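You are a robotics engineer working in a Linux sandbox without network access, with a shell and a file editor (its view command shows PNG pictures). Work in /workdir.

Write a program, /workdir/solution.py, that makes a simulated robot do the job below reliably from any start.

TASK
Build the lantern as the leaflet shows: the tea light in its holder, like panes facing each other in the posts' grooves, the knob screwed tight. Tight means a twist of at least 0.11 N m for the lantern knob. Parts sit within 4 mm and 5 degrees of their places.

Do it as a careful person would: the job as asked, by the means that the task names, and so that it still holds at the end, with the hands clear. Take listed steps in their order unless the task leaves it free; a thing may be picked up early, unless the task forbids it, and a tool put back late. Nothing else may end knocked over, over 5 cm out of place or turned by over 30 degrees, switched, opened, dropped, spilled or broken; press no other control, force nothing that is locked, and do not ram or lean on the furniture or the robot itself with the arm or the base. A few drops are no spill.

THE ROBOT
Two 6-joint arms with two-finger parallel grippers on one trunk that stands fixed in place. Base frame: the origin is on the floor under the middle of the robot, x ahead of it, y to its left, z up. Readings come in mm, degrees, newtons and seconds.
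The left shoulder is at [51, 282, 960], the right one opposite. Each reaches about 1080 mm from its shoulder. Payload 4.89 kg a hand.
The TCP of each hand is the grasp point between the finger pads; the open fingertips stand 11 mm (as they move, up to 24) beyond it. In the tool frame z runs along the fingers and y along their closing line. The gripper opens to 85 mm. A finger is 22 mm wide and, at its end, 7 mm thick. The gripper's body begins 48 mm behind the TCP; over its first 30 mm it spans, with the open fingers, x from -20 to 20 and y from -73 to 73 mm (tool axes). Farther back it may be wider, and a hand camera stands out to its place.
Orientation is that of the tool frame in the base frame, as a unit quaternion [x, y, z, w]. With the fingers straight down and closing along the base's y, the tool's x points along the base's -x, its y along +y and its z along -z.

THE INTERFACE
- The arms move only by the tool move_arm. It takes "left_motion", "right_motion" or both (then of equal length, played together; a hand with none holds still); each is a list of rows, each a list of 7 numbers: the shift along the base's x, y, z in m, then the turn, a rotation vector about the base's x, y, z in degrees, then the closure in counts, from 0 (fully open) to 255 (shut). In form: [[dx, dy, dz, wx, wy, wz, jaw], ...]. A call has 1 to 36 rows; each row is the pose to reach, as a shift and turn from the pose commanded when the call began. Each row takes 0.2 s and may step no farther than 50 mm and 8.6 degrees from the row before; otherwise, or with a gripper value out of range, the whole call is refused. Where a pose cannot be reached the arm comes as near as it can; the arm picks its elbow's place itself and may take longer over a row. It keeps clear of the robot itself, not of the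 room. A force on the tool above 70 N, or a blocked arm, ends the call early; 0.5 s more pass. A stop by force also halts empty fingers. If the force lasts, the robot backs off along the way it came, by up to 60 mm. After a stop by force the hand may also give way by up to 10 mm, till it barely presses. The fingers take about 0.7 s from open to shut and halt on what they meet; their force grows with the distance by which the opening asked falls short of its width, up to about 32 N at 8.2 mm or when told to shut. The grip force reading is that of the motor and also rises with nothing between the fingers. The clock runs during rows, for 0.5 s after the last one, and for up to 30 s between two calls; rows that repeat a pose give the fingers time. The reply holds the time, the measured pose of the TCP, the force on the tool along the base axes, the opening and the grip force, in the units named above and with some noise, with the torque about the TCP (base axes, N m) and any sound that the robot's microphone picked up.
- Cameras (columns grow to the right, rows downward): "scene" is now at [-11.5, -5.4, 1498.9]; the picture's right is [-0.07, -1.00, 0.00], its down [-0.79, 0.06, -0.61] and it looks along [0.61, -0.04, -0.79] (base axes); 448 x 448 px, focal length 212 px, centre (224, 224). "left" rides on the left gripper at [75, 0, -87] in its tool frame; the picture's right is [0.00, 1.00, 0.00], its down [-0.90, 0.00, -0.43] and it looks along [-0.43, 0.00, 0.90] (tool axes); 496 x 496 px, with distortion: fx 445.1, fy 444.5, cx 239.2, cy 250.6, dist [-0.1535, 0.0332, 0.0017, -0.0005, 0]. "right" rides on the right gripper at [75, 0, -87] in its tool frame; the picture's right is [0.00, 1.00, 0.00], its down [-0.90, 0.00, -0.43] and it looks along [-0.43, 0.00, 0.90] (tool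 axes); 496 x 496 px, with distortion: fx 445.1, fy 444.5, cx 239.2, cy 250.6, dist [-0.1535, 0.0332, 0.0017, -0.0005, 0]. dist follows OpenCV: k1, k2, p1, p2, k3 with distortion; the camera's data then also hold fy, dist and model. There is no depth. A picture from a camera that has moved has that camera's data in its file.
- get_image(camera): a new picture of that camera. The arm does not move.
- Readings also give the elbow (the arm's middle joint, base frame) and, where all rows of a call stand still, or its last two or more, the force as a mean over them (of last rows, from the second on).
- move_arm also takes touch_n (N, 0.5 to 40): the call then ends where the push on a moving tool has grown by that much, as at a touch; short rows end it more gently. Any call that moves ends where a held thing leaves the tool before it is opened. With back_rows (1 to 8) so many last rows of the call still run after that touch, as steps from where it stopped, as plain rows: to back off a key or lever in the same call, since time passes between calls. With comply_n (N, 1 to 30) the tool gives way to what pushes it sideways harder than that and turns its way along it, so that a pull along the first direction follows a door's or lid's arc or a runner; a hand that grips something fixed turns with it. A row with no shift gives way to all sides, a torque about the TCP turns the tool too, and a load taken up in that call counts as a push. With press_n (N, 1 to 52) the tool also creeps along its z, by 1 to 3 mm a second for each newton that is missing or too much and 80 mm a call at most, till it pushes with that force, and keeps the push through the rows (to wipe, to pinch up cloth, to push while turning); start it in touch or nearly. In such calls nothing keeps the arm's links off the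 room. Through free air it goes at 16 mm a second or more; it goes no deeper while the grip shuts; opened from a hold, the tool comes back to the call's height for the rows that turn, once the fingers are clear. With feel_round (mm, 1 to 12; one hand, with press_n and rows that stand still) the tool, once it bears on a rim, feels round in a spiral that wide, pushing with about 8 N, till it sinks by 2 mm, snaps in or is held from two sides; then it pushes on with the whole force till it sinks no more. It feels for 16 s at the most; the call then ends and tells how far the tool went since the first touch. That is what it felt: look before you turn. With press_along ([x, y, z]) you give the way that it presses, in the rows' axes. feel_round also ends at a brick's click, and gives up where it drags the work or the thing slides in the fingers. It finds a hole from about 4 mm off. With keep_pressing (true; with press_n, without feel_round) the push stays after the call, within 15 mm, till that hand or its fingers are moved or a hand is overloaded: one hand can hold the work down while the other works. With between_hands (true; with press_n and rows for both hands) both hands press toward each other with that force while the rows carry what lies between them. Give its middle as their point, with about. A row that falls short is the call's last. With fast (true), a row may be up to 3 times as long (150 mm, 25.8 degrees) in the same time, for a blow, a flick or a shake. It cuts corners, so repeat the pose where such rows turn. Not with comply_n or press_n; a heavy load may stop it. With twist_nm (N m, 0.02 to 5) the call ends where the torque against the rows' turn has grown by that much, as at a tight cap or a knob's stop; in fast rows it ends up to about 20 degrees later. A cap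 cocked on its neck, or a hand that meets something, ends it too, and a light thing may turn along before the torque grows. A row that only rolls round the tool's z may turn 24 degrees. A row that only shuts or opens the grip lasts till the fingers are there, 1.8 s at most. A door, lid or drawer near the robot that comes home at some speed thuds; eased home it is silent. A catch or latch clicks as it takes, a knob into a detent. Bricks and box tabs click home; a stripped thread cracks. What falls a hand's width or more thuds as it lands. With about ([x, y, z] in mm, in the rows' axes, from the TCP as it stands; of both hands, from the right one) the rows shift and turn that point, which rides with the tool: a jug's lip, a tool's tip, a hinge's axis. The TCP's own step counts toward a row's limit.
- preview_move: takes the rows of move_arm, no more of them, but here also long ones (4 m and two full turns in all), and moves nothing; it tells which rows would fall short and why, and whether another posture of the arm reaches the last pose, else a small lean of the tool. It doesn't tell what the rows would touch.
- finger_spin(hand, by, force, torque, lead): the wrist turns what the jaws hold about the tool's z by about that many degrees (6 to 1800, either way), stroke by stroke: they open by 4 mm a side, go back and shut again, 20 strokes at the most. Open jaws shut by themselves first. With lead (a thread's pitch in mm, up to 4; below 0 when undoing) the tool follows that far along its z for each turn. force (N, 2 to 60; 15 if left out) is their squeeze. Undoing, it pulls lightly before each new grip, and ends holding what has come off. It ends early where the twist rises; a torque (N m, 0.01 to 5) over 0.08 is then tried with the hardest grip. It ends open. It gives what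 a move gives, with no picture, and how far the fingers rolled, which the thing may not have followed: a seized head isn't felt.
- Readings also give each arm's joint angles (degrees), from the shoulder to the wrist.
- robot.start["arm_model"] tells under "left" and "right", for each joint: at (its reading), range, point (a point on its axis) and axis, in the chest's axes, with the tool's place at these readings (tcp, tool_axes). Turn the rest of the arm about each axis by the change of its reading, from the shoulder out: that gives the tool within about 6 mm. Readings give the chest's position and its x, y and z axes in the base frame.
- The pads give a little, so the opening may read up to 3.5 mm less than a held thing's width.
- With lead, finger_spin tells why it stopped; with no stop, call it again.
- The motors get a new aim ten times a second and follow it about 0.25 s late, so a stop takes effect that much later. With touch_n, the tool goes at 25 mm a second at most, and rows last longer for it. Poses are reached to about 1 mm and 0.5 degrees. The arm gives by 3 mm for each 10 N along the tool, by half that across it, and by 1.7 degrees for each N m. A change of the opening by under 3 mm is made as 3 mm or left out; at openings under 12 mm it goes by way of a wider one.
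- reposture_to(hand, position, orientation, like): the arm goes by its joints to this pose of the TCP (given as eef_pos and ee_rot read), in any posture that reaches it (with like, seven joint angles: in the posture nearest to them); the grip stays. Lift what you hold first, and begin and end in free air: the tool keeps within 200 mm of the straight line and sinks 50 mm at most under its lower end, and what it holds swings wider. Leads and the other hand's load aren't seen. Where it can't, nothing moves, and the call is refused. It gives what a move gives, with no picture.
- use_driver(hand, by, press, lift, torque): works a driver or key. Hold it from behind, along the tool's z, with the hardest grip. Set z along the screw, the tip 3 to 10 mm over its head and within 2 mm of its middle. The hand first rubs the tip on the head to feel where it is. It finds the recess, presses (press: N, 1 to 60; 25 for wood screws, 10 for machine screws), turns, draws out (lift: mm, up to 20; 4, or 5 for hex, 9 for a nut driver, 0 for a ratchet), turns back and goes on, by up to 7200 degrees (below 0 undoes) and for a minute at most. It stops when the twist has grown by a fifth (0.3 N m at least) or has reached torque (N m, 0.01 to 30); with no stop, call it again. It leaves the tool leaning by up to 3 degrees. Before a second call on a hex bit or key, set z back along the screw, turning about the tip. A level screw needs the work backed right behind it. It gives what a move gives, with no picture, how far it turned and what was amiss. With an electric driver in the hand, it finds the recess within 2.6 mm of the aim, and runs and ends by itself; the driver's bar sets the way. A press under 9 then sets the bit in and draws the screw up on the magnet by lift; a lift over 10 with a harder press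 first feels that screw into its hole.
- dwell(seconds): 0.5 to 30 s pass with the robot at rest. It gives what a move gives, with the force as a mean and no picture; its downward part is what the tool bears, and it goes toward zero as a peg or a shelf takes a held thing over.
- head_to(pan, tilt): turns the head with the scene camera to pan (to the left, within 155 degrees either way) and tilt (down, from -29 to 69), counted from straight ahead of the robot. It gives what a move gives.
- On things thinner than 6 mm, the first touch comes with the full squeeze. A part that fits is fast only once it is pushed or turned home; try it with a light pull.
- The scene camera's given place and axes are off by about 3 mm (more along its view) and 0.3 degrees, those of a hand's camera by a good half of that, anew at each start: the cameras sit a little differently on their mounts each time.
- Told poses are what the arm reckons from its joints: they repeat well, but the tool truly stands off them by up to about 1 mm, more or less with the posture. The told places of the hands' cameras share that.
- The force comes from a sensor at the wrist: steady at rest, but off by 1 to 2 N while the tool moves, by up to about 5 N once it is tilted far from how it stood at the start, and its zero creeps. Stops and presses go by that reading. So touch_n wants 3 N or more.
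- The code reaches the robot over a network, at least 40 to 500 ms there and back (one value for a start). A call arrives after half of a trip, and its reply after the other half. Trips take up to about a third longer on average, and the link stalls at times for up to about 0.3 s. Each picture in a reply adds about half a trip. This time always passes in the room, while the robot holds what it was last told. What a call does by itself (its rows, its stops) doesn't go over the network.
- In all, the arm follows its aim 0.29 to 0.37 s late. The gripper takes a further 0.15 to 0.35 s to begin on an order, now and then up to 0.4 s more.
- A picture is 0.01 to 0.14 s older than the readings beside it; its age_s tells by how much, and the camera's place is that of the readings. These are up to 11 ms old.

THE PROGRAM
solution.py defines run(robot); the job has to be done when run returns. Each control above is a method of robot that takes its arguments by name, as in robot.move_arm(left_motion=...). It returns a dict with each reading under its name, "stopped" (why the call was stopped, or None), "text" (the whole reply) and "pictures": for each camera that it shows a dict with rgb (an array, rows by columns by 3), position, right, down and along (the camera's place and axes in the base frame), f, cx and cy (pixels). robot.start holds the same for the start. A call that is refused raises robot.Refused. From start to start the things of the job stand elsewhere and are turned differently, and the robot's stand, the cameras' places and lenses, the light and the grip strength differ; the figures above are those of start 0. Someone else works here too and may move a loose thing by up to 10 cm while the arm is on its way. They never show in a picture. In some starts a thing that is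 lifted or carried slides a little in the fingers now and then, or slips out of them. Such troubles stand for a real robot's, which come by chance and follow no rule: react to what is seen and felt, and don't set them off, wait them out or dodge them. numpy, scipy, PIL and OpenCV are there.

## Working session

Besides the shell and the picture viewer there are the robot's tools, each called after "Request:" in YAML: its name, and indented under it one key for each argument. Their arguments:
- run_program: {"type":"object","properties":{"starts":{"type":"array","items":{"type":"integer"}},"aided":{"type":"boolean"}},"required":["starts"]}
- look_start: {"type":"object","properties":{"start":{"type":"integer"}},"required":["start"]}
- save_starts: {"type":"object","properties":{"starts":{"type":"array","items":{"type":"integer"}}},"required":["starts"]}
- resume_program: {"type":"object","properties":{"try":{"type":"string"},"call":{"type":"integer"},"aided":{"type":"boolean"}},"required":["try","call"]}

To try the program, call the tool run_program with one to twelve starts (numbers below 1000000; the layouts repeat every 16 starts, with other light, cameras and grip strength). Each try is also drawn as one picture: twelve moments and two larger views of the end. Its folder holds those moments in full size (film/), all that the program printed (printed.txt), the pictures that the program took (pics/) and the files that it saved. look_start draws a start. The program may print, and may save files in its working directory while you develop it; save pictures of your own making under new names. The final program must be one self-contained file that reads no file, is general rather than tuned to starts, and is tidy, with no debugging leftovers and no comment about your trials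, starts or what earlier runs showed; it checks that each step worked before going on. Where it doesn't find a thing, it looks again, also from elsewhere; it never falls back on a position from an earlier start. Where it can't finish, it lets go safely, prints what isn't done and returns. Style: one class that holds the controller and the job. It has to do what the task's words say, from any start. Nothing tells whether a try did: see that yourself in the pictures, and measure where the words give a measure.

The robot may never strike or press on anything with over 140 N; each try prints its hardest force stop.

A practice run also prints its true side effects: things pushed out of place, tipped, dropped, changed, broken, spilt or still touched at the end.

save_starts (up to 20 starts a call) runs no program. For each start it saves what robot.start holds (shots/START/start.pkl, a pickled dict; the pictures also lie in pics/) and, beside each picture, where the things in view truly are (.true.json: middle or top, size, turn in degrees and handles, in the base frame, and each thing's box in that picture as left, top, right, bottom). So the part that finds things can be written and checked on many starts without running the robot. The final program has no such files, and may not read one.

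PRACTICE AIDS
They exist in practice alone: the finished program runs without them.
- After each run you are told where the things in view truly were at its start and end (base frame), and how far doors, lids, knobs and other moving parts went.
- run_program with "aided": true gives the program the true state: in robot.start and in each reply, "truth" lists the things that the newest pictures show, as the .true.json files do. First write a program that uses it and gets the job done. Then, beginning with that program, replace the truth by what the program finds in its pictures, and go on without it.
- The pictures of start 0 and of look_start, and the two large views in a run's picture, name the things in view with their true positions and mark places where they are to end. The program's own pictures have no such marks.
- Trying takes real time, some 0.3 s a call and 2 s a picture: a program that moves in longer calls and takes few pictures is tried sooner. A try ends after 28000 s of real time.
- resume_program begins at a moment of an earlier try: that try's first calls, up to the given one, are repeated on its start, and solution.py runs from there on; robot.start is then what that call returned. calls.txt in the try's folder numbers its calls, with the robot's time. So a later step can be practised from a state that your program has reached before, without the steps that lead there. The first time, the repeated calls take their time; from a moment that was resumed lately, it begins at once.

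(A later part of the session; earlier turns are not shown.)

```bash
cd /workdir; ls; ls src; wc -l src/*; cat mk.sh; cat e6.py
```

```text
dev.py
e1.py
e10.py
e2.py
e3.py
e4.py
e5.py
e6.py
e7.py
e8.py
e9.py
ed.py
lib.py
mk.sh
pics
r.sh
reach.py
runs
shots
solution.py
src
start0
t1.py
t2.py
t3.py
t4.py
t5.py
t6.py
tmp
tools.py
a_geom.py
b_vision.py
c_plan.py
d_job.py
z_dev.py
  352 src/a_geom.py
  377 src/b_vision.py
  142 src/c_plan.py
  608 src/d_job.py
   85 src/z_dev.py
 1564 total
#!/bin/bash
cat src/a_geom.py <(echo; echo) src/b_vision.py src/c_plan.py src/d_job.py src/z_dev.py $1 > solution.py
python3 -c "import ast;ast.parse(open('solution.py').read())" && python3 -c "import solution"
def run(robot):
    b = Dev(Counting(robot)); b.build(); b.mark('end')
```

```bash
cd /workdir; cat src/a_geom.py
```

```text
"""Builds the lantern kit: holder, tea light, posts, panes, top frame, roof, knob.

Lengths are in mm, angles in degrees, poses are 4 x 4 matrices in the robot's base frame.
A part's own frame has its origin in the middle of its underside and z up.
"""
import itertools
from contextlib import contextmanager, suppress
from functools import lru_cache
from types import SimpleNamespace as Record

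import cv2
import numpy as np
from numpy.linalg import inv as inverse
from scipy import ndimage
from scipy.spatial import ConvexHull
from scipy.spatial.transform import Rotation

X, Y, Z = np.eye(3)


# ---------------------------------------------------------------- poses

def pose(rotation=None, position=(0, 0, 0)):
    matrix = np.eye(4)
    matrix[:3, 3] = position
    if rotation is not None:
        matrix[:3, :3] = rotation
    return matrix


def turn(vector):
    """The pose that turns by a rotation vector."""
    return pose(Rotation.from_rotvec(vector, degrees=True).as_matrix())


def shift(vector):
    return pose(None, vector)


def apply(matrix, points):
    return np.asarray(points, float) @ matrix[:3, :3].T + matrix[:3, 3]


def turn_between(a, b):
    """The rotation vector, in base axes, that takes pose a's axes to pose b's."""
    return Rotation.from_matrix(b[:3, :3] @ a[:3, :3].T).as_rotvec(degrees=True)


def nudge(step, pivot=np.zeros(3)):
    """The pose that turns by step[3:] about a pivot and shifts by step[:3]."""
    return shift(pivot + step[:3]) @ turn(step[3:]) @ shift(-pivot)


def norm(vector):
    return np.linalg.norm(vector, axis=-1)


def angle(a, b):
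    return np.degrees(np.arccos(np.clip(a @ b / norm(a) / norm(b), -1, 1)))


DOWN = turn(180 * Y)


# ---------------------------------------------------------------- shapes

def rectangle(half_x, half_y, z, x=0, y=0):
    return np.array([[x + a * half_x, y + b * half_y, z]
                     for a, b in ((-1, -1), (1, -1), (1, 1), (-1, 1))], float)


def circle(radius, z, count=16):
    t = np.linspace(0, 2 * np.pi, count, endpoint=False)
    return np.c_[radius * np.cos(t), radius * np.sin(t), np.full(count, z)]


def solid(*corners):
    """A convex body: its corners, and its faces as rows (normal, offset)."""
    corners = np.vstack(corners)
    hull = ConvexHull(corners)
    return Record(corners=corners, triangles=hull.simplices,
                  faces=np.unique(hull.equations.round(5), axis=0))


def box(half_x, half_y, low, high, x=0, y=0):
    return solid(rectangle(half_x, half_y, low, x, y), rectangle(half_x, half_y, high, x, y))


def drum(radius, low, high):
    return solid(circle(radius, low), circle(radius, high))


def skin(solids, spacing):
    """Points spread over the surface of some solids."""
    points = []
    for piece in solids:
        for a, b, c in piece.corners[piece.triangles]:
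            n = int(max(norm(a - b), norm(b - c), norm(c - a)) / spacing) + 1
            i, j = np.triu_indices(n + 1)
            points.append(a + np.outer(i, b - a) / n + np.outer(n - j, c - a) / n)
    points = np.vstack(points)
    return points[np.unique(np.round(points / spacing * 1.5), axis=0, return_index=True)[1]]


def line(a, b, spacing=3.0):
    """Samples along a straight edge, as rows (point, tangent)."""
    a, b = np.asarray(a, float), np.asarray(b, float)
    length = norm(b - a)
    count = max(3, int(length / spacing))
    margin = min(1.5, length / 3) / length
    points = a + np.outer(np.linspace(margin, 1 - margin, count), b - a)
    return np.c_[points, np.tile((b - a) / length, (count, 1))]


def loop(corners, spacing=3.0):
    return np.vstack([line(a, b, spacing) for a, b in zip(corners, np.roll(corners, -1, 0))])


def rungs(lower, upper, spacing=4.0):
    return np.vstack([line(a, b, spacing) for a, b in zip(lower, upper)])


def ring(radius, z):
    points = circle(radius, z, int(radius * 2.5))
    return np.c_[points, np.cross(Z, points) / radius]


def shape(colour, solids, edges, height, symmetry, barrels=(), painted=None):
    """A part's model.

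    It looks alike after each turn by `symmetry` degrees (0 if round). Barrels (radius, low, high)
    add the outlines of round walls; `painted` lists the solids that bear its colour, if not all do.
    """
    return Record(colour=colour, solids=solids, edges=np.vstack(edges), height=height, symmetry=symmetry,
                  barrels=barrels, skin=skin(solids, 6), paint=skin(painted or solids, 4))


SOCKETS = rectangle(50, 50, 0)
BASE_TOP, RING_TOP, SOCKET_FLOOR = 24.0, 28.0, 6.0
HOLDER, HOLDER_FLOOR, LIGHT = 15.0, 2.8, 23.6
POST, PANE, FRAME, POCKET = 135.0, 105.0, 17.0, 10.0
PLUG, EAVE, CAP_FOOT, CAP_TOP, STUD_TOP = 7.5, 12.0, 40.3, 57.6, 67.8
KNOB, THREAD, PITCH, RACK = 28.0, 5.3, 1.0, 22.0


def post_shape():
    side = 8.85
    outline = np.array([(-side, -side), (side, -side), (side, -2.3), (4, -2.3), (4, 2.3), (side, 2.3),
                        (side, side), (2.3, side), (2.3, 4), (-2.3, 4), (-2.3, side), (-side, side)])
    low, high = (np.c_[outline, np.full(12, z)] for z in (0, POST))
    outer = np.abs(outline).max(1) == side
    rounded_top = high * (0.975, 0.975, 0.998)
    edges = [loop(rounded_top, 1.5), loop(rectangle(side, side, 0), 2), rungs(low[outer], high[outer], 6)]
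    return shape("white", [box(8.7, 8.7, 0, POST - 0.2)], edges, POST, 360)


def pane_shape(colour):
    low, high = rectangle(45, 1.5, 0), rectangle(45, 1.5, PANE)
    border = [box(45, 1.5, PANE - 9, PANE), box(4, 1.5, 20, PANE, x=-41), box(4, 1.5, 20, PANE, x=41)]
    prints = [loop([(-35, y, 10), (35, y, 10), (35, y, PANE - 10), (-35, y, PANE - 10)], 5) for y in (-1.5, 1.5)]
    ends = [line((x, -1.2, z), (x, 1.2, z), 0.4) for x in (-45, 45) for z in (0, PANE)]
    edges = [loop(low), loop(high), rungs(low, high)] + prints + ends
    return shape(colour, [box(45, 1.5, 0, PANE)], edges, PANE, 180, painted=border)


SHAPES = {
    "base": shape("brown", [box(66, 66, 0, BASE_TOP), drum(27, BASE_TOP, RING_TOP)],
                  [loop(rectangle(65.85, 65.85, BASE_TOP), 4)]
                  + [loop(rectangle(9.5, 9.5, BASE_TOP, x, y), 2.5) for x, y, _ in SOCKETS], BASE_TOP, 90),
    "holder": shape("gold", [drum(22, 0, HOLDER)], [ring(22, HOLDER), ring(19.75, HOLDER), ring(22, 0)],
                    HOLDER, 0, [(22, 1, HOLDER - 1)]),
    "light": shape("white", [drum(18.9, 0, LIGHT), drum(4, LIGHT, 41)], [ring(18.85, LIGHT), ring(18.85, 0)],
                   LIGHT, 0, [(18.9, 1, LIGHT - 1), (4.2, 27, 34)], [drum(18.9, 0, LIGHT)]),
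    "post": post_shape(),
    "red pane": pane_shape("red"),
    "blue pane": pane_shape("blue"),
    "frame": shape("brown", [box(66, 14, 0, FRAME, y=s * 52) for s in (-1, 1)]
                   + [box(14, 66, 0, FRAME, x=s * 52) for s in (-1, 1)],
                   [loop(rectangle(half, half, z)) for half in (65.85, 38.1) for z in (0, FRAME)]
                   + [rungs(rectangle(66, 66, 0), rectangle(66, 66, FRAME))], FRAME, 90),
    "roof": shape("green", [box(37, 37, 0, PLUG), box(18, 18, CAP_FOOT, CAP_TOP), drum(2.8, CAP_TOP, STUD_TOP),
                            solid(rectangle(70, 70, PLUG), rectangle(70, 70, EAVE), rectangle(18, 18, CAP_FOOT))],
                  [loop(rectangle(69.8, 69.8, EAVE), 4), loop(rectangle(69.8, 69.8, PLUG), 4),
                   loop(rectangle(17.8, 17.8, CAP_TOP), 2),
                   rungs(rectangle(17.8, 17.8, CAP_FOOT), rectangle(17.8, 17.8, CAP_TOP), 2)],
                  CAP_TOP, 90, [(2.8, CAP_TOP, STUD_TOP)]),
    "knob": shape("gold", [drum(9, 0, 11), solid(circle(9, 11), circle(14, 13), circle(14, 24.5), circle(9, KNOB))],
                  [ring(14, 24.5), ring(14, 13), ring(9, 0)], KNOB, 0, [(14, 13, 24.5), (9, 0, 11)]),
}


def part(kind, where):
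    return Record(kind=kind, shape=SHAPES[kind], solids=SHAPES[kind].solids, pose=where, home=where, placed=False)


def middle(thing):
    return apply(thing.pose, thing.shape.height / 2 * Z)


def sits(thing, place):
    """Whether a part is at a place, well within what the job allows."""
    off = middle(thing) - apply(place, thing.shape.height / 2 * Z)
    return norm(off) < 3 and norm(turn_between(place, thing.pose)) < 4.5


def fallen(thing):
    return tilt(thing.pose) > 25


def resting_poses(kind):
    """The ways in which a part may come to rest on a floor: standing, lying, or with an end on a rack."""
    model = SHAPES[kind]
    slopes = {"post": (0, 12, -12), "knob": (0,), "light": (0,)}.get(kind, ())
    lying = [turn((90 + slope) * Y) @ shift(-model.height / 2 * Z) for slope in slopes]
    return [np.eye(4)] + [raised(where, -apply(where, model.skin)[:, 2].min()) for where in lying]


def end_for_end(thing):
    """The pose of a part with its ends exchanged. A post then looks the same."""
    return thing.pose @ shift(thing.shape.height * Z) @ turn(180 * (X + Y) / np.sqrt(2))


def tip_reach(gap):
    """How far the fingertips stand beyond the TCP."""
    return np.interp(gap, [20, 27, 43, 60, 85], [24.2, 24.0, 22.1, 18.8, 11.0])


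@lru_cache(maxsize=None)
def gripper(gap):
    """The hand's solids in the tool frame: fingers and palm, then camera and wrist."""
    tip, half = tip_reach(gap), gap / 2
    fingers = [solid(rectangle(15, 23, -49), rectangle(20, 43, -85), rectangle(38, 38, -105))]
    for s in (-1, 1):
        def slab(half_x, inner, outer, z):
            return rectangle(half_x, (outer - inner) / 2, z, y=s * (inner + outer) / 2)
        fingers += [solid(slab(11, half, half + 7.5, tip), slab(11, half, half + 7.5, tip - 38)),
                    solid(slab(8, half + 7, half + 14, tip - 6), slab(8, half + 7, half + 14, tip - 38)),
                    solid(slab(15, half + 2, half + 18, tip - 37), slab(17, half + 2, half + 34, tip - 45),
                          slab(20, 6, 65 + gap / 10, -70 - gap / 4), slab(20, 6, 45, -95))]
    rear = [box(34, 14, -125, -84, x=66), box(14, 19, -123, -85, x=-43), drum(42, -290, -105)]
    return Record(fingers=fingers, solids=fingers + rear)


@lru_cache(maxsize=None)
def gripper_skin(gap):
    return skin(gripper(gap).solids, 7)


def body(solids, where):
    return Record(solids=solids, pose=where)


def hidden(eye, points, bodies):
    """Which points some body (anything with solids and a pose) hides from the eye."""
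    result = np.zeros(len(points), bool)
    for other in bodies:
        local = inverse(other.pose)
        start, ends = apply(local, eye), apply(local, points)
        for piece in other.solids:
            normals, offsets = piece.faces[:, :3], piece.faces[:, 3] + 0.15
            a, b = normals @ start + offsets, ends @ normals.T + offsets
            with np.errstate(divide="ignore", invalid="ignore"):
                crossing = a / (a - b)
            enter = np.where(a > 0, np.where(b < a, crossing, np.inf), 0).max(1)
            leave = np.where((a <= 0) & (b > 0), crossing, 1).min(1)
            result |= enter < leave
    return result


def clearance(points, bodies):
    """A lower bound, up to 20 mm, on the distance from the points to the bodies; negative inside."""
    least, low, high = 20.0, points.min(0) - 20, points.max(0) + 20
    for other in bodies:
        for piece in other.solids:
            corners = apply(other.pose, piece.corners)
            if np.all(corners.min(0) < high) and np.all(corners.max(0) > low):
                near = points[np.all((points > corners.min(0) - 20) & (points < corners.max(0) + 20), 1)]
                if len(near):
                    local = apply(inverse(other.pose), near)
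                    least = min(least, (local @ piece.faces[:, :3].T + piece.faces[:, 3]).max(1).min())
    return least


# ---------------------------------------------------------------- the arms

SIDE = {"left": 1, "right": -1}
OTHER = {"left": "right", "right": "left"}
FULL_STRETCH, FULL_ROLL, LOWEST_FOREARM = 811.0, 170.0, 850.0
CAMERA = shift((75, 0, -87.5)) @ turn(-25.5 * Y) @ turn(90 * Z)


def shoulder(hand):
    return np.array([60.0, 420.0 * SIDE[hand], 960.0])


def posture(hand, tool):
    """How far the arm stretches for a pose of the tool, how far its wrist rolls, and how high its forearm ends."""
    wrist = tool[:3, 3] - 242 * tool[:3, 2] - shoulder(hand)
    heading = np.arctan2(wrist[1], wrist[0]) + SIDE[hand] * np.arcsin(134 / max(norm(wrist[:2]), 135))
    ahead = np.array([np.cos(heading), np.sin(heading), 0])
    link = np.cross(tool[:3, 2], np.cross(Z, ahead))
    link /= norm(link)
    forearm_end = wrist - 100 * link
    roll = np.arctan2(np.cross(tool[:3, 0], link) @ tool[:3, 2], -link @ tool[:3, 0])
    return Record(stretch=np.hypot(forearm_end @ ahead, forearm_end[2]), roll=np.degrees(roll),
                  height=(shoulder(hand) + forearm_end)[2])


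def reachable(hand, tool):
    arm = posture(hand, tool)
    return 280 < arm.stretch < FULL_STRETCH - 4 and abs(arm.roll) < FULL_ROLL and arm.height > LOWEST_FOREARM


def drawn_in(hand, tool):
    """The pose, moved level toward the shoulder as far as the arm's reach asks."""
    inward = (shoulder(hand) - tool[:3, 3]) * (1, 1, 0)
    for _ in range(20):
        excess = posture(hand, tool).stretch - FULL_STRETCH
        if excess < 0:
            break
        tool = shift((excess + 1) * inward / norm(inward)) @ tool
    return tool


def glide(hand, start, goal, step):
    """Poses at most a step apart from start to goal, turning the way that the wrist can."""
    rolls = np.array([posture(hand, end).roll for end in (start, goal)])
    if abs(rolls[1] - rolls[0]) < 20:
        rolls[:] = 0
    first, last = (end @ turn(-roll * Z) for end, roll in zip((start, goal), rolls))
    way, swing = goal[:3, 3] - start[:3, 3], turn_between(first, last)
    count = 1 + int(max(norm(way) / step, (norm(swing) + abs(rolls[1] - rolls[0])) / min(7.0, step / 3)))
    return [pose((turn(t * swing) @ first @ turn(np.interp(t, (0, 1), rolls) * Z))[:3, :3], start[:3, 3] + t * way)
            for t in np.arange(1, count + 1) / count]


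def pointing(yaw, lean):
    """The tool turned down, then leant about its closing line and turned about the vertical."""
    return turn(yaw * Z) @ turn(-lean * Y) @ DOWN


def upright(where):
    """The same place and heading without any tilt."""
    return shift(where[:3, 3]) @ turn(np.degrees(np.arctan2(where[1, 0], where[0, 0])) * Z)


def tilt(where):
    return angle(where[:3, 2], Z)


def raised(where, height):
    return shift(height * Z) @ where
```

```bash
cd /workdir; cat src/b_vision.py
```

```text
# ---------------------------------------------------------------- pictures

def project(view, points):
    """Pixel places of points, and whether they fall inside the picture."""
    local = apply(inverse(view.camera), points)
    depth = np.maximum(local[..., 2], 1.0)
    x, y = local[..., 0] / depth, local[..., 1] / depth
    k1, k2, p1, p2, k3 = view.dist
    r2 = np.minimum(x * x + y * y, 1.0)
    radial = 1 + r2 * (k1 + r2 * (k2 + r2 * k3))
    u = view.focal[0] * (x * radial + 2 * p1 * x * y + p2 * (r2 + 2 * x * x)) + view.centre[0]
    v = view.focal[1] * (y * radial + 2 * p2 * x * y + p1 * (r2 + 2 * y * y)) + view.centre[1]
    rows, columns = view.image.shape[:2]
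    inside = (local[..., 2] > 30) & (u > 4) & (u < columns - 5) & (v > 4) & (v < rows - 5)
    return np.stack([u, v], -1), inside


def sample(image, pixels):
    return cv2.remap(image, pixels.astype(np.float32), None, cv2.INTER_LINEAR, borderMode=cv2.BORDER_REPLICATE)


def rays(view, pixels):
    matrix = np.array([[view.focal[0], 0, view.centre[0]], [0, view.focal[1], view.centre[1]], [0, 0, 1]])
    flat = cv2.undistortPoints(np.asarray(pixels, float).reshape(-1, 1, 2), matrix, view.dist).reshape(-1, 2)
    return np.c_[flat, np.ones(len(flat))] @ view.camera[:3, :3].T


def make_view(picture, mount, hands):
    """A picture with its camera's pose, corrected by the mount, and the hands that may be in it."""
    axes = Rotation.from_matrix(np.array([picture["right"], picture["down"], picture["along"]]).T)
    told = pose(axes.as_matrix(), picture["position"])
    return Record(image=np.asarray(picture["rgb"], np.float32), told=told, mount=mount, camera=told @ mount,
                  focal=(picture["f"], picture.get("fy", picture["f"])), centre=(picture["cx"], picture["cy"]),
                  dist=np.array(picture.get("dist", [0] * 5), float), hands=hands, colours=None)


def ramp(values, zero, one):
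    return np.clip((values - zero) / (one - zero), 0, 1)


def colour_maps(view):
    """How much each pixel looks like each of the parts' colours, judged against the pale green board."""
    if view.colours is None:
        logs = np.log(cv2.GaussianBlur(view.image, (0, 0), 0.7) + 4)
        few = logs[::4, ::4].reshape(-1, 3)
        pale = few[(np.ptp(few, axis=1) < 0.3) & (few.mean(1) > np.percentile(few.mean(1), 90) - 0.5)]
        board = pale[pale[:, 0] - pale[:, 1] <= np.percentile(pale[:, 0] - pale[:, 1], 70)] if len(pale) else few
        logs -= np.median(board, 0)
        light, red, blue = logs.mean(2), logs[..., 0] - logs[..., 1], logs[..., 2] - logs[..., 1]
        lit, glare = ramp(light, -2.0, -1.6), ramp(view.image[..., 0], 235, 250)
        rows, columns = light.shape
        grid = np.stack(np.meshgrid(np.arange(2, columns, 4), np.arange(2, rows, 4)), -1)
        eye = view.camera[:3, 3]
        covered = hidden(eye, eye + 400 * rays(view, grid), view.hands).reshape(grid.shape[:2])
        covered = ndimage.binary_dilation(covered, iterations=2).astype(np.float32)
        view.colours = {
            "open": 1 - cv2.resize(covered, (columns, rows), interpolation=cv2.INTER_NEAREST),
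            "brown": lit * ramp(red, 0.12, 0.22) * ramp(red, 0.7, 0.55) * ramp(red + blue, 0.0, 0.1),
            "gold": np.maximum(lit * ramp(blue, -0.3, -0.45) * ramp(red, -0.05, 0.05), glare * ramp(blue, -0.1, -0.2)),
            "green": lit * ramp(red, -0.15, -0.3) * ramp(blue, -0.12, -0.25),
            "red": lit * ramp(red, 0.4, 0.6) * ramp(blue, -0.5, -0.3),
            "blue": lit * ramp(blue, 0.12, 0.25) * ramp(red, 0.15, 0.05),
            "white": ramp(light, -0.05, 0.15) * ramp(red, 0.02, 0.07) * ramp(blue, -0.2, -0.1),
        }
    return view.colours


# ---------------------------------------------------------------- fitting models to edges

PROFILE_STEP = 0.5


def edges_in_view(view, thing, bodies, reach):
    """The thing's visible edge samples, with the picture's contrast across each up to `reach` pixels away."""
    eye = view.camera[:3, 3]
    edges = [thing.shape.edges]
    local_eye = apply(inverse(thing.pose), eye)
    for radius, low, high in thing.shape.barrels:
        spread = np.arccos(min(1.0, radius / max(norm(local_eye[:2]), 1e-6)))
        for bearing in np.arctan2(local_eye[1], local_eye[0]) + np.array([-spread, spread]):
            foot = radius * np.array([np.cos(bearing), np.sin(bearing), 0])
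            edges.append(line(foot + low * Z, foot + high * Z, 1.2))
    edges = np.vstack(edges)
    points, tangents = apply(thing.pose, edges[:, :3]), edges[:, 3:] @ thing.pose[:3, :3].T
    pixels, keep = project(view, points)
    along = project(view, points + tangents)[0] - pixels
    keep &= norm(along) > 0.12 * view.focal[0] / norm(points - eye)
    others = [other for other in bodies if other is not thing] + view.hands
    for margin in np.array([[1, 1, 0], [-1, -1, 0], [1, -1, 0], [-1, 1, 0]]) @ view.camera[:3, :3].T:
        keep[keep] = ~hidden(eye + 0.06 * norm(local_eye) * margin, points[keep], [thing])
        keep[keep] = ~hidden(eye, points[keep] + 0.8 * margin, others)
    points, pixels, along = points[keep], pixels[keep], along[keep]
    if len(points) == 0:
        return None
    along /= norm(along)[:, None]
    across = np.c_[-along[:, 1], along[:, 0]]
    offsets = np.arange(-reach - 1, reach + 1.01, PROFILE_STEP)
    track = pixels[:, None] + offsets[None, :, None] * across[:, None]
    profile = sum(sample(view.image, track + k * along[:, None]) for k in (-2, -1, 0, 1, 2)) / 5
    contrast = norm(profile[:, 4:] - profile[:, :-4]) / 2
    slope = np.stack([np.sum((project(view, points + 0.1 * axis)[0] - pixels) * across, 1) / 0.1
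                      for axis in np.eye(3)], 1)
    return Record(points=points, slope=slope, contrast=contrast, offsets=offsets[2:-2])


def motion_rows(found, frame):
    """Pixels by which each sample moves for a shift (mm) and a turn (degrees) in a frame."""
    lever = np.radians(np.cross(found.points - frame[:3, 3], found.slope))
    return np.c_[found.slope @ frame[:3, :3], lever @ frame[:3, :3]]


def strength(contrast):
    contrast = np.maximum(contrast - 2, 0)
    return contrast / (contrast + 8)


def nearest_edges(found, width):
    """For each sample, how far off the best nearby edge lies, and its strength."""
    c = found.contrast
    peak = (c[:, 1:-1] >= c[:, :-2]) & (c[:, 1:-1] > c[:, 2:])
    merit = peak * np.sqrt(c[:, 1:-1]) * np.exp(-0.5 * (found.offsets[1:-1] / width) ** 2)
    rows, k = np.arange(len(c)), merit.argmax(1) + 1
    before, top, after = c[rows, k - 1], c[rows, k], c[rows, k + 1]
    fine = 0.5 * (before - after) / np.minimum(before - 2 * top + after, -1e-6)
    return found.offsets[k] + PROFILE_STEP * np.clip(fine, -1, 1), strength(top) * (merit.max(1) > 0)


def best_step(founds, frame, spread):
    """The shift and turn in a frame, within about the spread, that lays the most samples on edges."""
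    rows = np.vstack([motion_rows(found, frame) for found in founds]) * spread
    merit = strength(np.vstack([found.contrast for found in founds]))
    offsets = founds[0].offsets
    merit = np.pad(merit - 0.5 * ndimage.uniform_filter1d(merit, 17, axis=1), ((0, 0), (1, 1)))
    random = np.random.default_rng(0)
    steps = np.vstack([np.zeros(6), random.normal(size=(1500, 6)) * 0.7])
    effect = np.sqrt((rows ** 2).mean(0)) + 1e-6
    blur = min(4.0, max(1.0, effect.max() / 2.5))
    for _ in range(7):
        smooth = ndimage.gaussian_filter1d(merit, blur / PROFILE_STEP, axis=1, mode="constant")
        index = np.rint((steps @ rows.T - offsets[0]) / PROFILE_STEP).astype(int) + 1
        score = smooth[np.arange(len(rows)), np.clip(index, 0, len(offsets) + 1)].mean(1)
        best = steps[np.argsort(-score * (1 - 0.01 * (steps ** 2).sum(1)))[:25]]
        scatter = np.minimum(0.6 * blur / effect, 0.3)
        steps = np.vstack([best, np.repeat(best, 24, 0) + random.normal(size=(600, 6)) * scatter])
        blur = max(0.5, blur * 0.65)
    return best[0] * spread


def own_frame(thing):
    """Level axes on top of a part, which is where it is best seen."""
    top = middle(thing) + abs(thing.pose[2, 2]) * thing.shape.height / 2 * Z
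    return pose(upright(thing.pose)[:3, :3], top)


def search(views, thing, bodies, spread, frame=None):
    """Moves the thing to where its edges match best. The spread is in the frame, or in the thing's own."""
    frame = own_frame(thing) if frame is None else frame
    for scale in (1.0, 0.3):
        nearest = min(norm(view.camera[:3, 3] - middle(thing)) for view in views)
        sway = max(spread[:3]) + np.radians(max(spread[3:])) * 60
        reach = int(np.clip(1.5 * scale * sway * views[0].focal[0] / nearest, 5, 40))
        founds = [found for found in (edges_in_view(view, thing, bodies, reach) for view in views) if found]
        if founds:
            step = best_step(founds, frame, scale * np.asarray(spread, float))
            thing.pose = frame @ nudge(step) @ inverse(frame) @ thing.pose


def register(view, things, bodies, spread):
    """Shifts the camera so that things of known pose match the picture."""
    founds = [found for found in (edges_in_view(view, thing, bodies, 14) for thing in things) if found]
    if sum(len(found.points) for found in founds) > 30:
        view.camera = view.camera @ nudge(-best_step(founds, view.camera, np.asarray(spread, float)))


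def refine(views, free, fixed, bodies, slack, mount_spread=None):
    """Least squares on the edges, for the poses of the free things and of the cameras.

    free lists (thing, spread, frame) as for search. Each camera is tied by its slack (mm, degrees)
    to view.told @ view.mount. With mount_spread, a further correction shared by all views is returned.
    """
    size = 6 * (len(free) + len(views) + 1)
    frames = [own_frame(thing) if frame is None else frame for thing, _, frame in free]
    spreads = np.r_[np.ravel([spread for _, spread, _ in free]), np.tile(np.repeat(slack, 3), len(views)),
                    np.repeat(mount_spread or (1e-4, 1e-4), 3)]
    state = np.zeros(size)
    for k, view in enumerate(views, len(free)):
        offset = inverse(view.told @ view.mount) @ view.camera
        state[6 * k:6 * k + 6] = np.r_[offset[:3, 3], turn_between(np.eye(4), offset)]
    starts = [thing.pose for thing, _, _ in free]
    for width in (1.5, 1.0, 0.8):
        rows, misses, strengths = [], [], []
        for v, view in enumerate(views, len(free)):
            for t, thing in enumerate([entry[0] for entry in free] + list(fixed)):
                found = edges_in_view(view, thing, bodies, 3)
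                if found:
                    block = np.zeros((len(found.points), size))
                    block[:, 6 * v:6 * v + 6] = block[:, -6:] = -motion_rows(found, view.camera)
                    if t < len(free):
                        block[:, 6 * t:6 * t + 6] = motion_rows(found, frames[t])
                    miss, weight = nearest_edges(found, width)
                    rows.append(block), misses.append(miss), strengths.append(weight)
        if not rows:
            break
        rows, misses, strengths = np.vstack(rows), np.concatenate(misses), np.concatenate(strengths)
        step = np.zeros(size)
        for _ in range(4):
            weight = strengths / (1 + ((misses - rows @ step) / (0.6 * width)) ** 2) ** 2 / 0.8 ** 2
            step = np.linalg.solve((rows.T * weight) @ rows + np.diag(spreads ** -2.0),
                                   rows.T @ (weight * misses) - state / spreads ** 2)
        state += step
        for t, (thing, _, _) in enumerate(free):
            thing.pose = frames[t] @ nudge(state[6 * t:6 * t + 6]) @ inverse(frames[t]) @ starts[t]
        for v, view in enumerate(views, len(free)):
            view.camera = view.told @ view.mount @ nudge(state[-6:]) @ nudge(state[6 * v:6 * v + 6])
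    return nudge(state[-6:])


def edge_hits(views, thing, bodies):
    """For each of the thing's visible edge samples, how well it lies on an edge in the pictures."""
    hits = [np.zeros(0)]
    for view in views:
        found = edges_in_view(view, thing, bodies, 3)
        if found:
            width = np.clip(0.4 * norm(found.slope).mean(), 1.0, 1.8)
            miss, weight = nearest_edges(found, width)
            hits.append(ramp(np.abs(miss) / width, 1.6, 0.8) * ramp(weight, 0.05, 0.25))
    return np.concatenate(hits)


def edge_support(views, thing, bodies):
    hits = edge_hits(views, thing, bodies)
    return hits.mean() if len(hits) >= 12 else 0.0


# ---------------------------------------------------------------- finding parts

CELL = 3.0
FAIR_FIT = 0.55
CLOSER = np.array([0.5, 0.5, 0.05, 1, 1, 0.3])


def colour_at(views, colour, points):
    """How much a grid of points has the colour in the views that show each; less where few do."""
    total, count = 0, 0
    for view in views:
        pixels, inside = project(view, points)
        maps = colour_maps(view)
        seen = inside * sample(maps["open"], pixels)
        total, count = total + seen * sample(maps[colour], pixels), count + seen
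    return (1.3 * total / (count + 0.9)).astype(np.float32), (count > 0.5).astype(np.float32)


def colour_matches(views, kind, rest, floor, centre, half, count):
    """The poses on a floor, within `half` of a centre, where the colours best suit a part resting so."""
    model = SHAPES[kind]
    points = apply(rest, model.paint)
    if model.colour == "white" and tilt(rest) == 0:
        points = points[points[:, 2] > points[:, 2].max() - 2]
    layers = np.rint((points[:, 2] - points[:, 2].max()) / 20)
    heights = {layer: points[layers == layer, 2].mean() for layer in np.unique(layers)}
    size = int(norm(points[:, :2]).max() / CELL) + 6
    axes = [np.arange(c - h - size * CELL, c + h + size * CELL, CELL) for c, h in zip(centre, half)]
    grid = np.stack(np.meshgrid(*axes, 0.0, indexing="ij"), -1)[:, :, 0]
    planes = {layer: colour_at(views, model.colour, grid + (floor + z) * Z) for layer, z in heights.items()}
    widest = max(heights, key=lambda layer: (np.ptp(points[layers == layer, :2], axis=0).sum().round(-1), layer))

    def blend(layer, mask):
        return np.array([cv2.filter2D(plane, -1, mask.astype(np.float32)) for plane in planes[layer]])

    period = 180 if tilt(rest) else model.symmetry
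    yaws = np.arange(0, period, 7.5) if period and size > 12 else [0]
    scores = []
    for yaw in yaws:
        cells = np.rint(apply(turn(yaw * Z), points)[:, :2] / CELL).astype(int) + size
        masks = {layer: np.zeros((2 * size + 1,) * 2, bool) for layer in heights}
        for layer, mask in masks.items():
            mask[tuple(cells[layers == layer].T)] = True
        apart = ndimage.distance_transform_edt(~np.any(list(masks.values()), 0)) * CELL
        on, seen = sum(blend(layer, mask) for layer, mask in masks.items())
        off, around = blend(widest, (apart > 5) & (apart < 13))
        scores.append(on / np.maximum(seen, 0.5 * sum(map(np.sum, masks.values()))) - off / np.maximum(around, 1))
    best, which = np.max(scores, 0), np.argmax(scores, 0)
    peaks = np.argwhere((best == ndimage.maximum_filter(best, 7)) & (best > 0.25))
    peaks = sorted(map(tuple, peaks), key=lambda cell: -best[cell])[:count]
    return [(best[cell], shift(grid[cell] + floor * Z) @ turn(yaws[which[cell]] * Z) @ rest) for cell in peaks]


def loose_spread(thing):
    """How far a roughly placed part may be off. The broad ones may rest aslant on something."""
    if fallen(thing):
        return np.full(6, 5.0)
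    tilts = {"roof": (8, 8), "frame": (3, 3), "post": (0.3, 0.3), "red pane": (1.8, 0.2), "blue pane": (1.8, 0.2)}
    reach = 7 if thing.kind == "roof" else 4
    rise = 0.3 if thing.shape.height > 100 else reach
    return np.array([reach, reach, rise, *tilts.get(thing.kind, (1, 1)), 5 if thing.shape.symmetry else 1e-3])


def settle(views, thing, bodies, spread, slack=(0.4, 0.06)):
    """Fits a part to the views and returns how well it fits."""
    search(views, thing, bodies, spread)
    refine([Record(**vars(view)) for view in views], [(thing, spread, None)], [], bodies, slack)
    return edge_support(views, thing, bodies)


def best_of(views, thing, bodies, poses):
    """Gives the thing that one of the poses which the views support best."""
    others = [other for other in bodies if other is not thing]
    thing.pose = max(poses, key=lambda where: np.sum(edge_hits(views, part(thing.kind, where), others) - 0.6))


def tell_sides(views, thing, bodies):
    """Finds which of a post's sides have the grooves, or which end of another fallen part is its top."""
    if thing.kind == "post":
        best_of(views, thing, bodies, alike(thing.pose, 90))
    elif fallen(thing):
        best_of(views, thing, bodies, [thing.pose, end_for_end(thing)])


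def find_heading(views, thing, bodies):
    """Finds which way a post or a fallen part is turned, which the colours don't tell."""
    if fallen(thing):
        headings, spread = [0] if thing.kind == "post" else range(0, 360, 30), [4, 4, 6, 8, 8, 12]
    else:
        headings, spread = (0, 30, 60), [3, 3, 0.3, 0.4, 0.4, 12]
    poses = []
    for guess in [nudge(np.r_[0, 0, 0, heading * Z], middle(thing)) @ thing.pose for heading in headings]:
        thing.pose = guess
        search(views, thing, bodies, np.array(spread))
        poses.append(thing.pose)
    best_of(views, thing, bodies, poses)
    tell_sides(views, thing, bodies)


def overlap(thing, others):
    return clearance(apply(thing.pose, thing.shape.skin), others) < -1.2


def detect(views, kind, count, known, fixtures, floor, centre, half, rest=np.eye(4)):
    """Up to `count` parts of a kind that the views show, other than the known ones; the surest first."""
    found = []
    for colour, where in colour_matches(views, kind, rest, floor, centre, half, 6 * count + 4):
        thing = part(kind, where)
        showing = [view for view in views if project(view, middle(thing))[1]]
        if not showing or any(norm(middle(thing) - middle(other)) < 14 for other in known + found):
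            continue
        if kind == "post" or fallen(thing):
            find_heading(showing, thing, known + fixtures)
        support = settle(showing, thing, known + fixtures, loose_spread(thing))
        if abs(thing.pose[2, 3] - floor) < 4 and kind != "roof" and not fallen(thing):
            thing.pose = raised(thing.pose, floor - thing.pose[2, 3])
            support = settle(showing, thing, known + fixtures, loose_spread(thing) * CLOSER)
        thing.merit = support + colour / 2
        needed = 0.68 if thing.shape.colour == "white" else FAIR_FIT
        free = (clearance(middle(thing)[None], known + fixtures) > 0
                and not overlap(thing, [other for other in known if not other.placed]))
        if support > needed and thing.merit > 0.85 and free:
            found.append(thing)
        if sum(other.merit > 1.0 for other in found) >= count:
            break
    chosen = []
    for thing in sorted(found, key=lambda thing: -thing.merit):
        if len(chosen) < count and not overlap(thing, chosen):
            chosen.append(thing)
    return chosen


def racks(things, floor):
    """The racks in which the posts and the panes stand, each as the hull of two neighbours' feet."""
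    found = []
    for a, b in itertools.combinations(things, 2):
        if a.shape.height == b.shape.height > 100 and norm(a.pose[:2, 3] - b.pose[:2, 3]) < 70:
            half = (21, 21) if a.kind == "post" else (57, 17)
            feet = np.vstack([apply(thing.pose, rectangle(*half, 0)) for thing in (a, b)]) * (1, 1, 0)
            found.append(body([solid(feet, feet + 22 * Z)], shift(floor * Z)))
    return found
```

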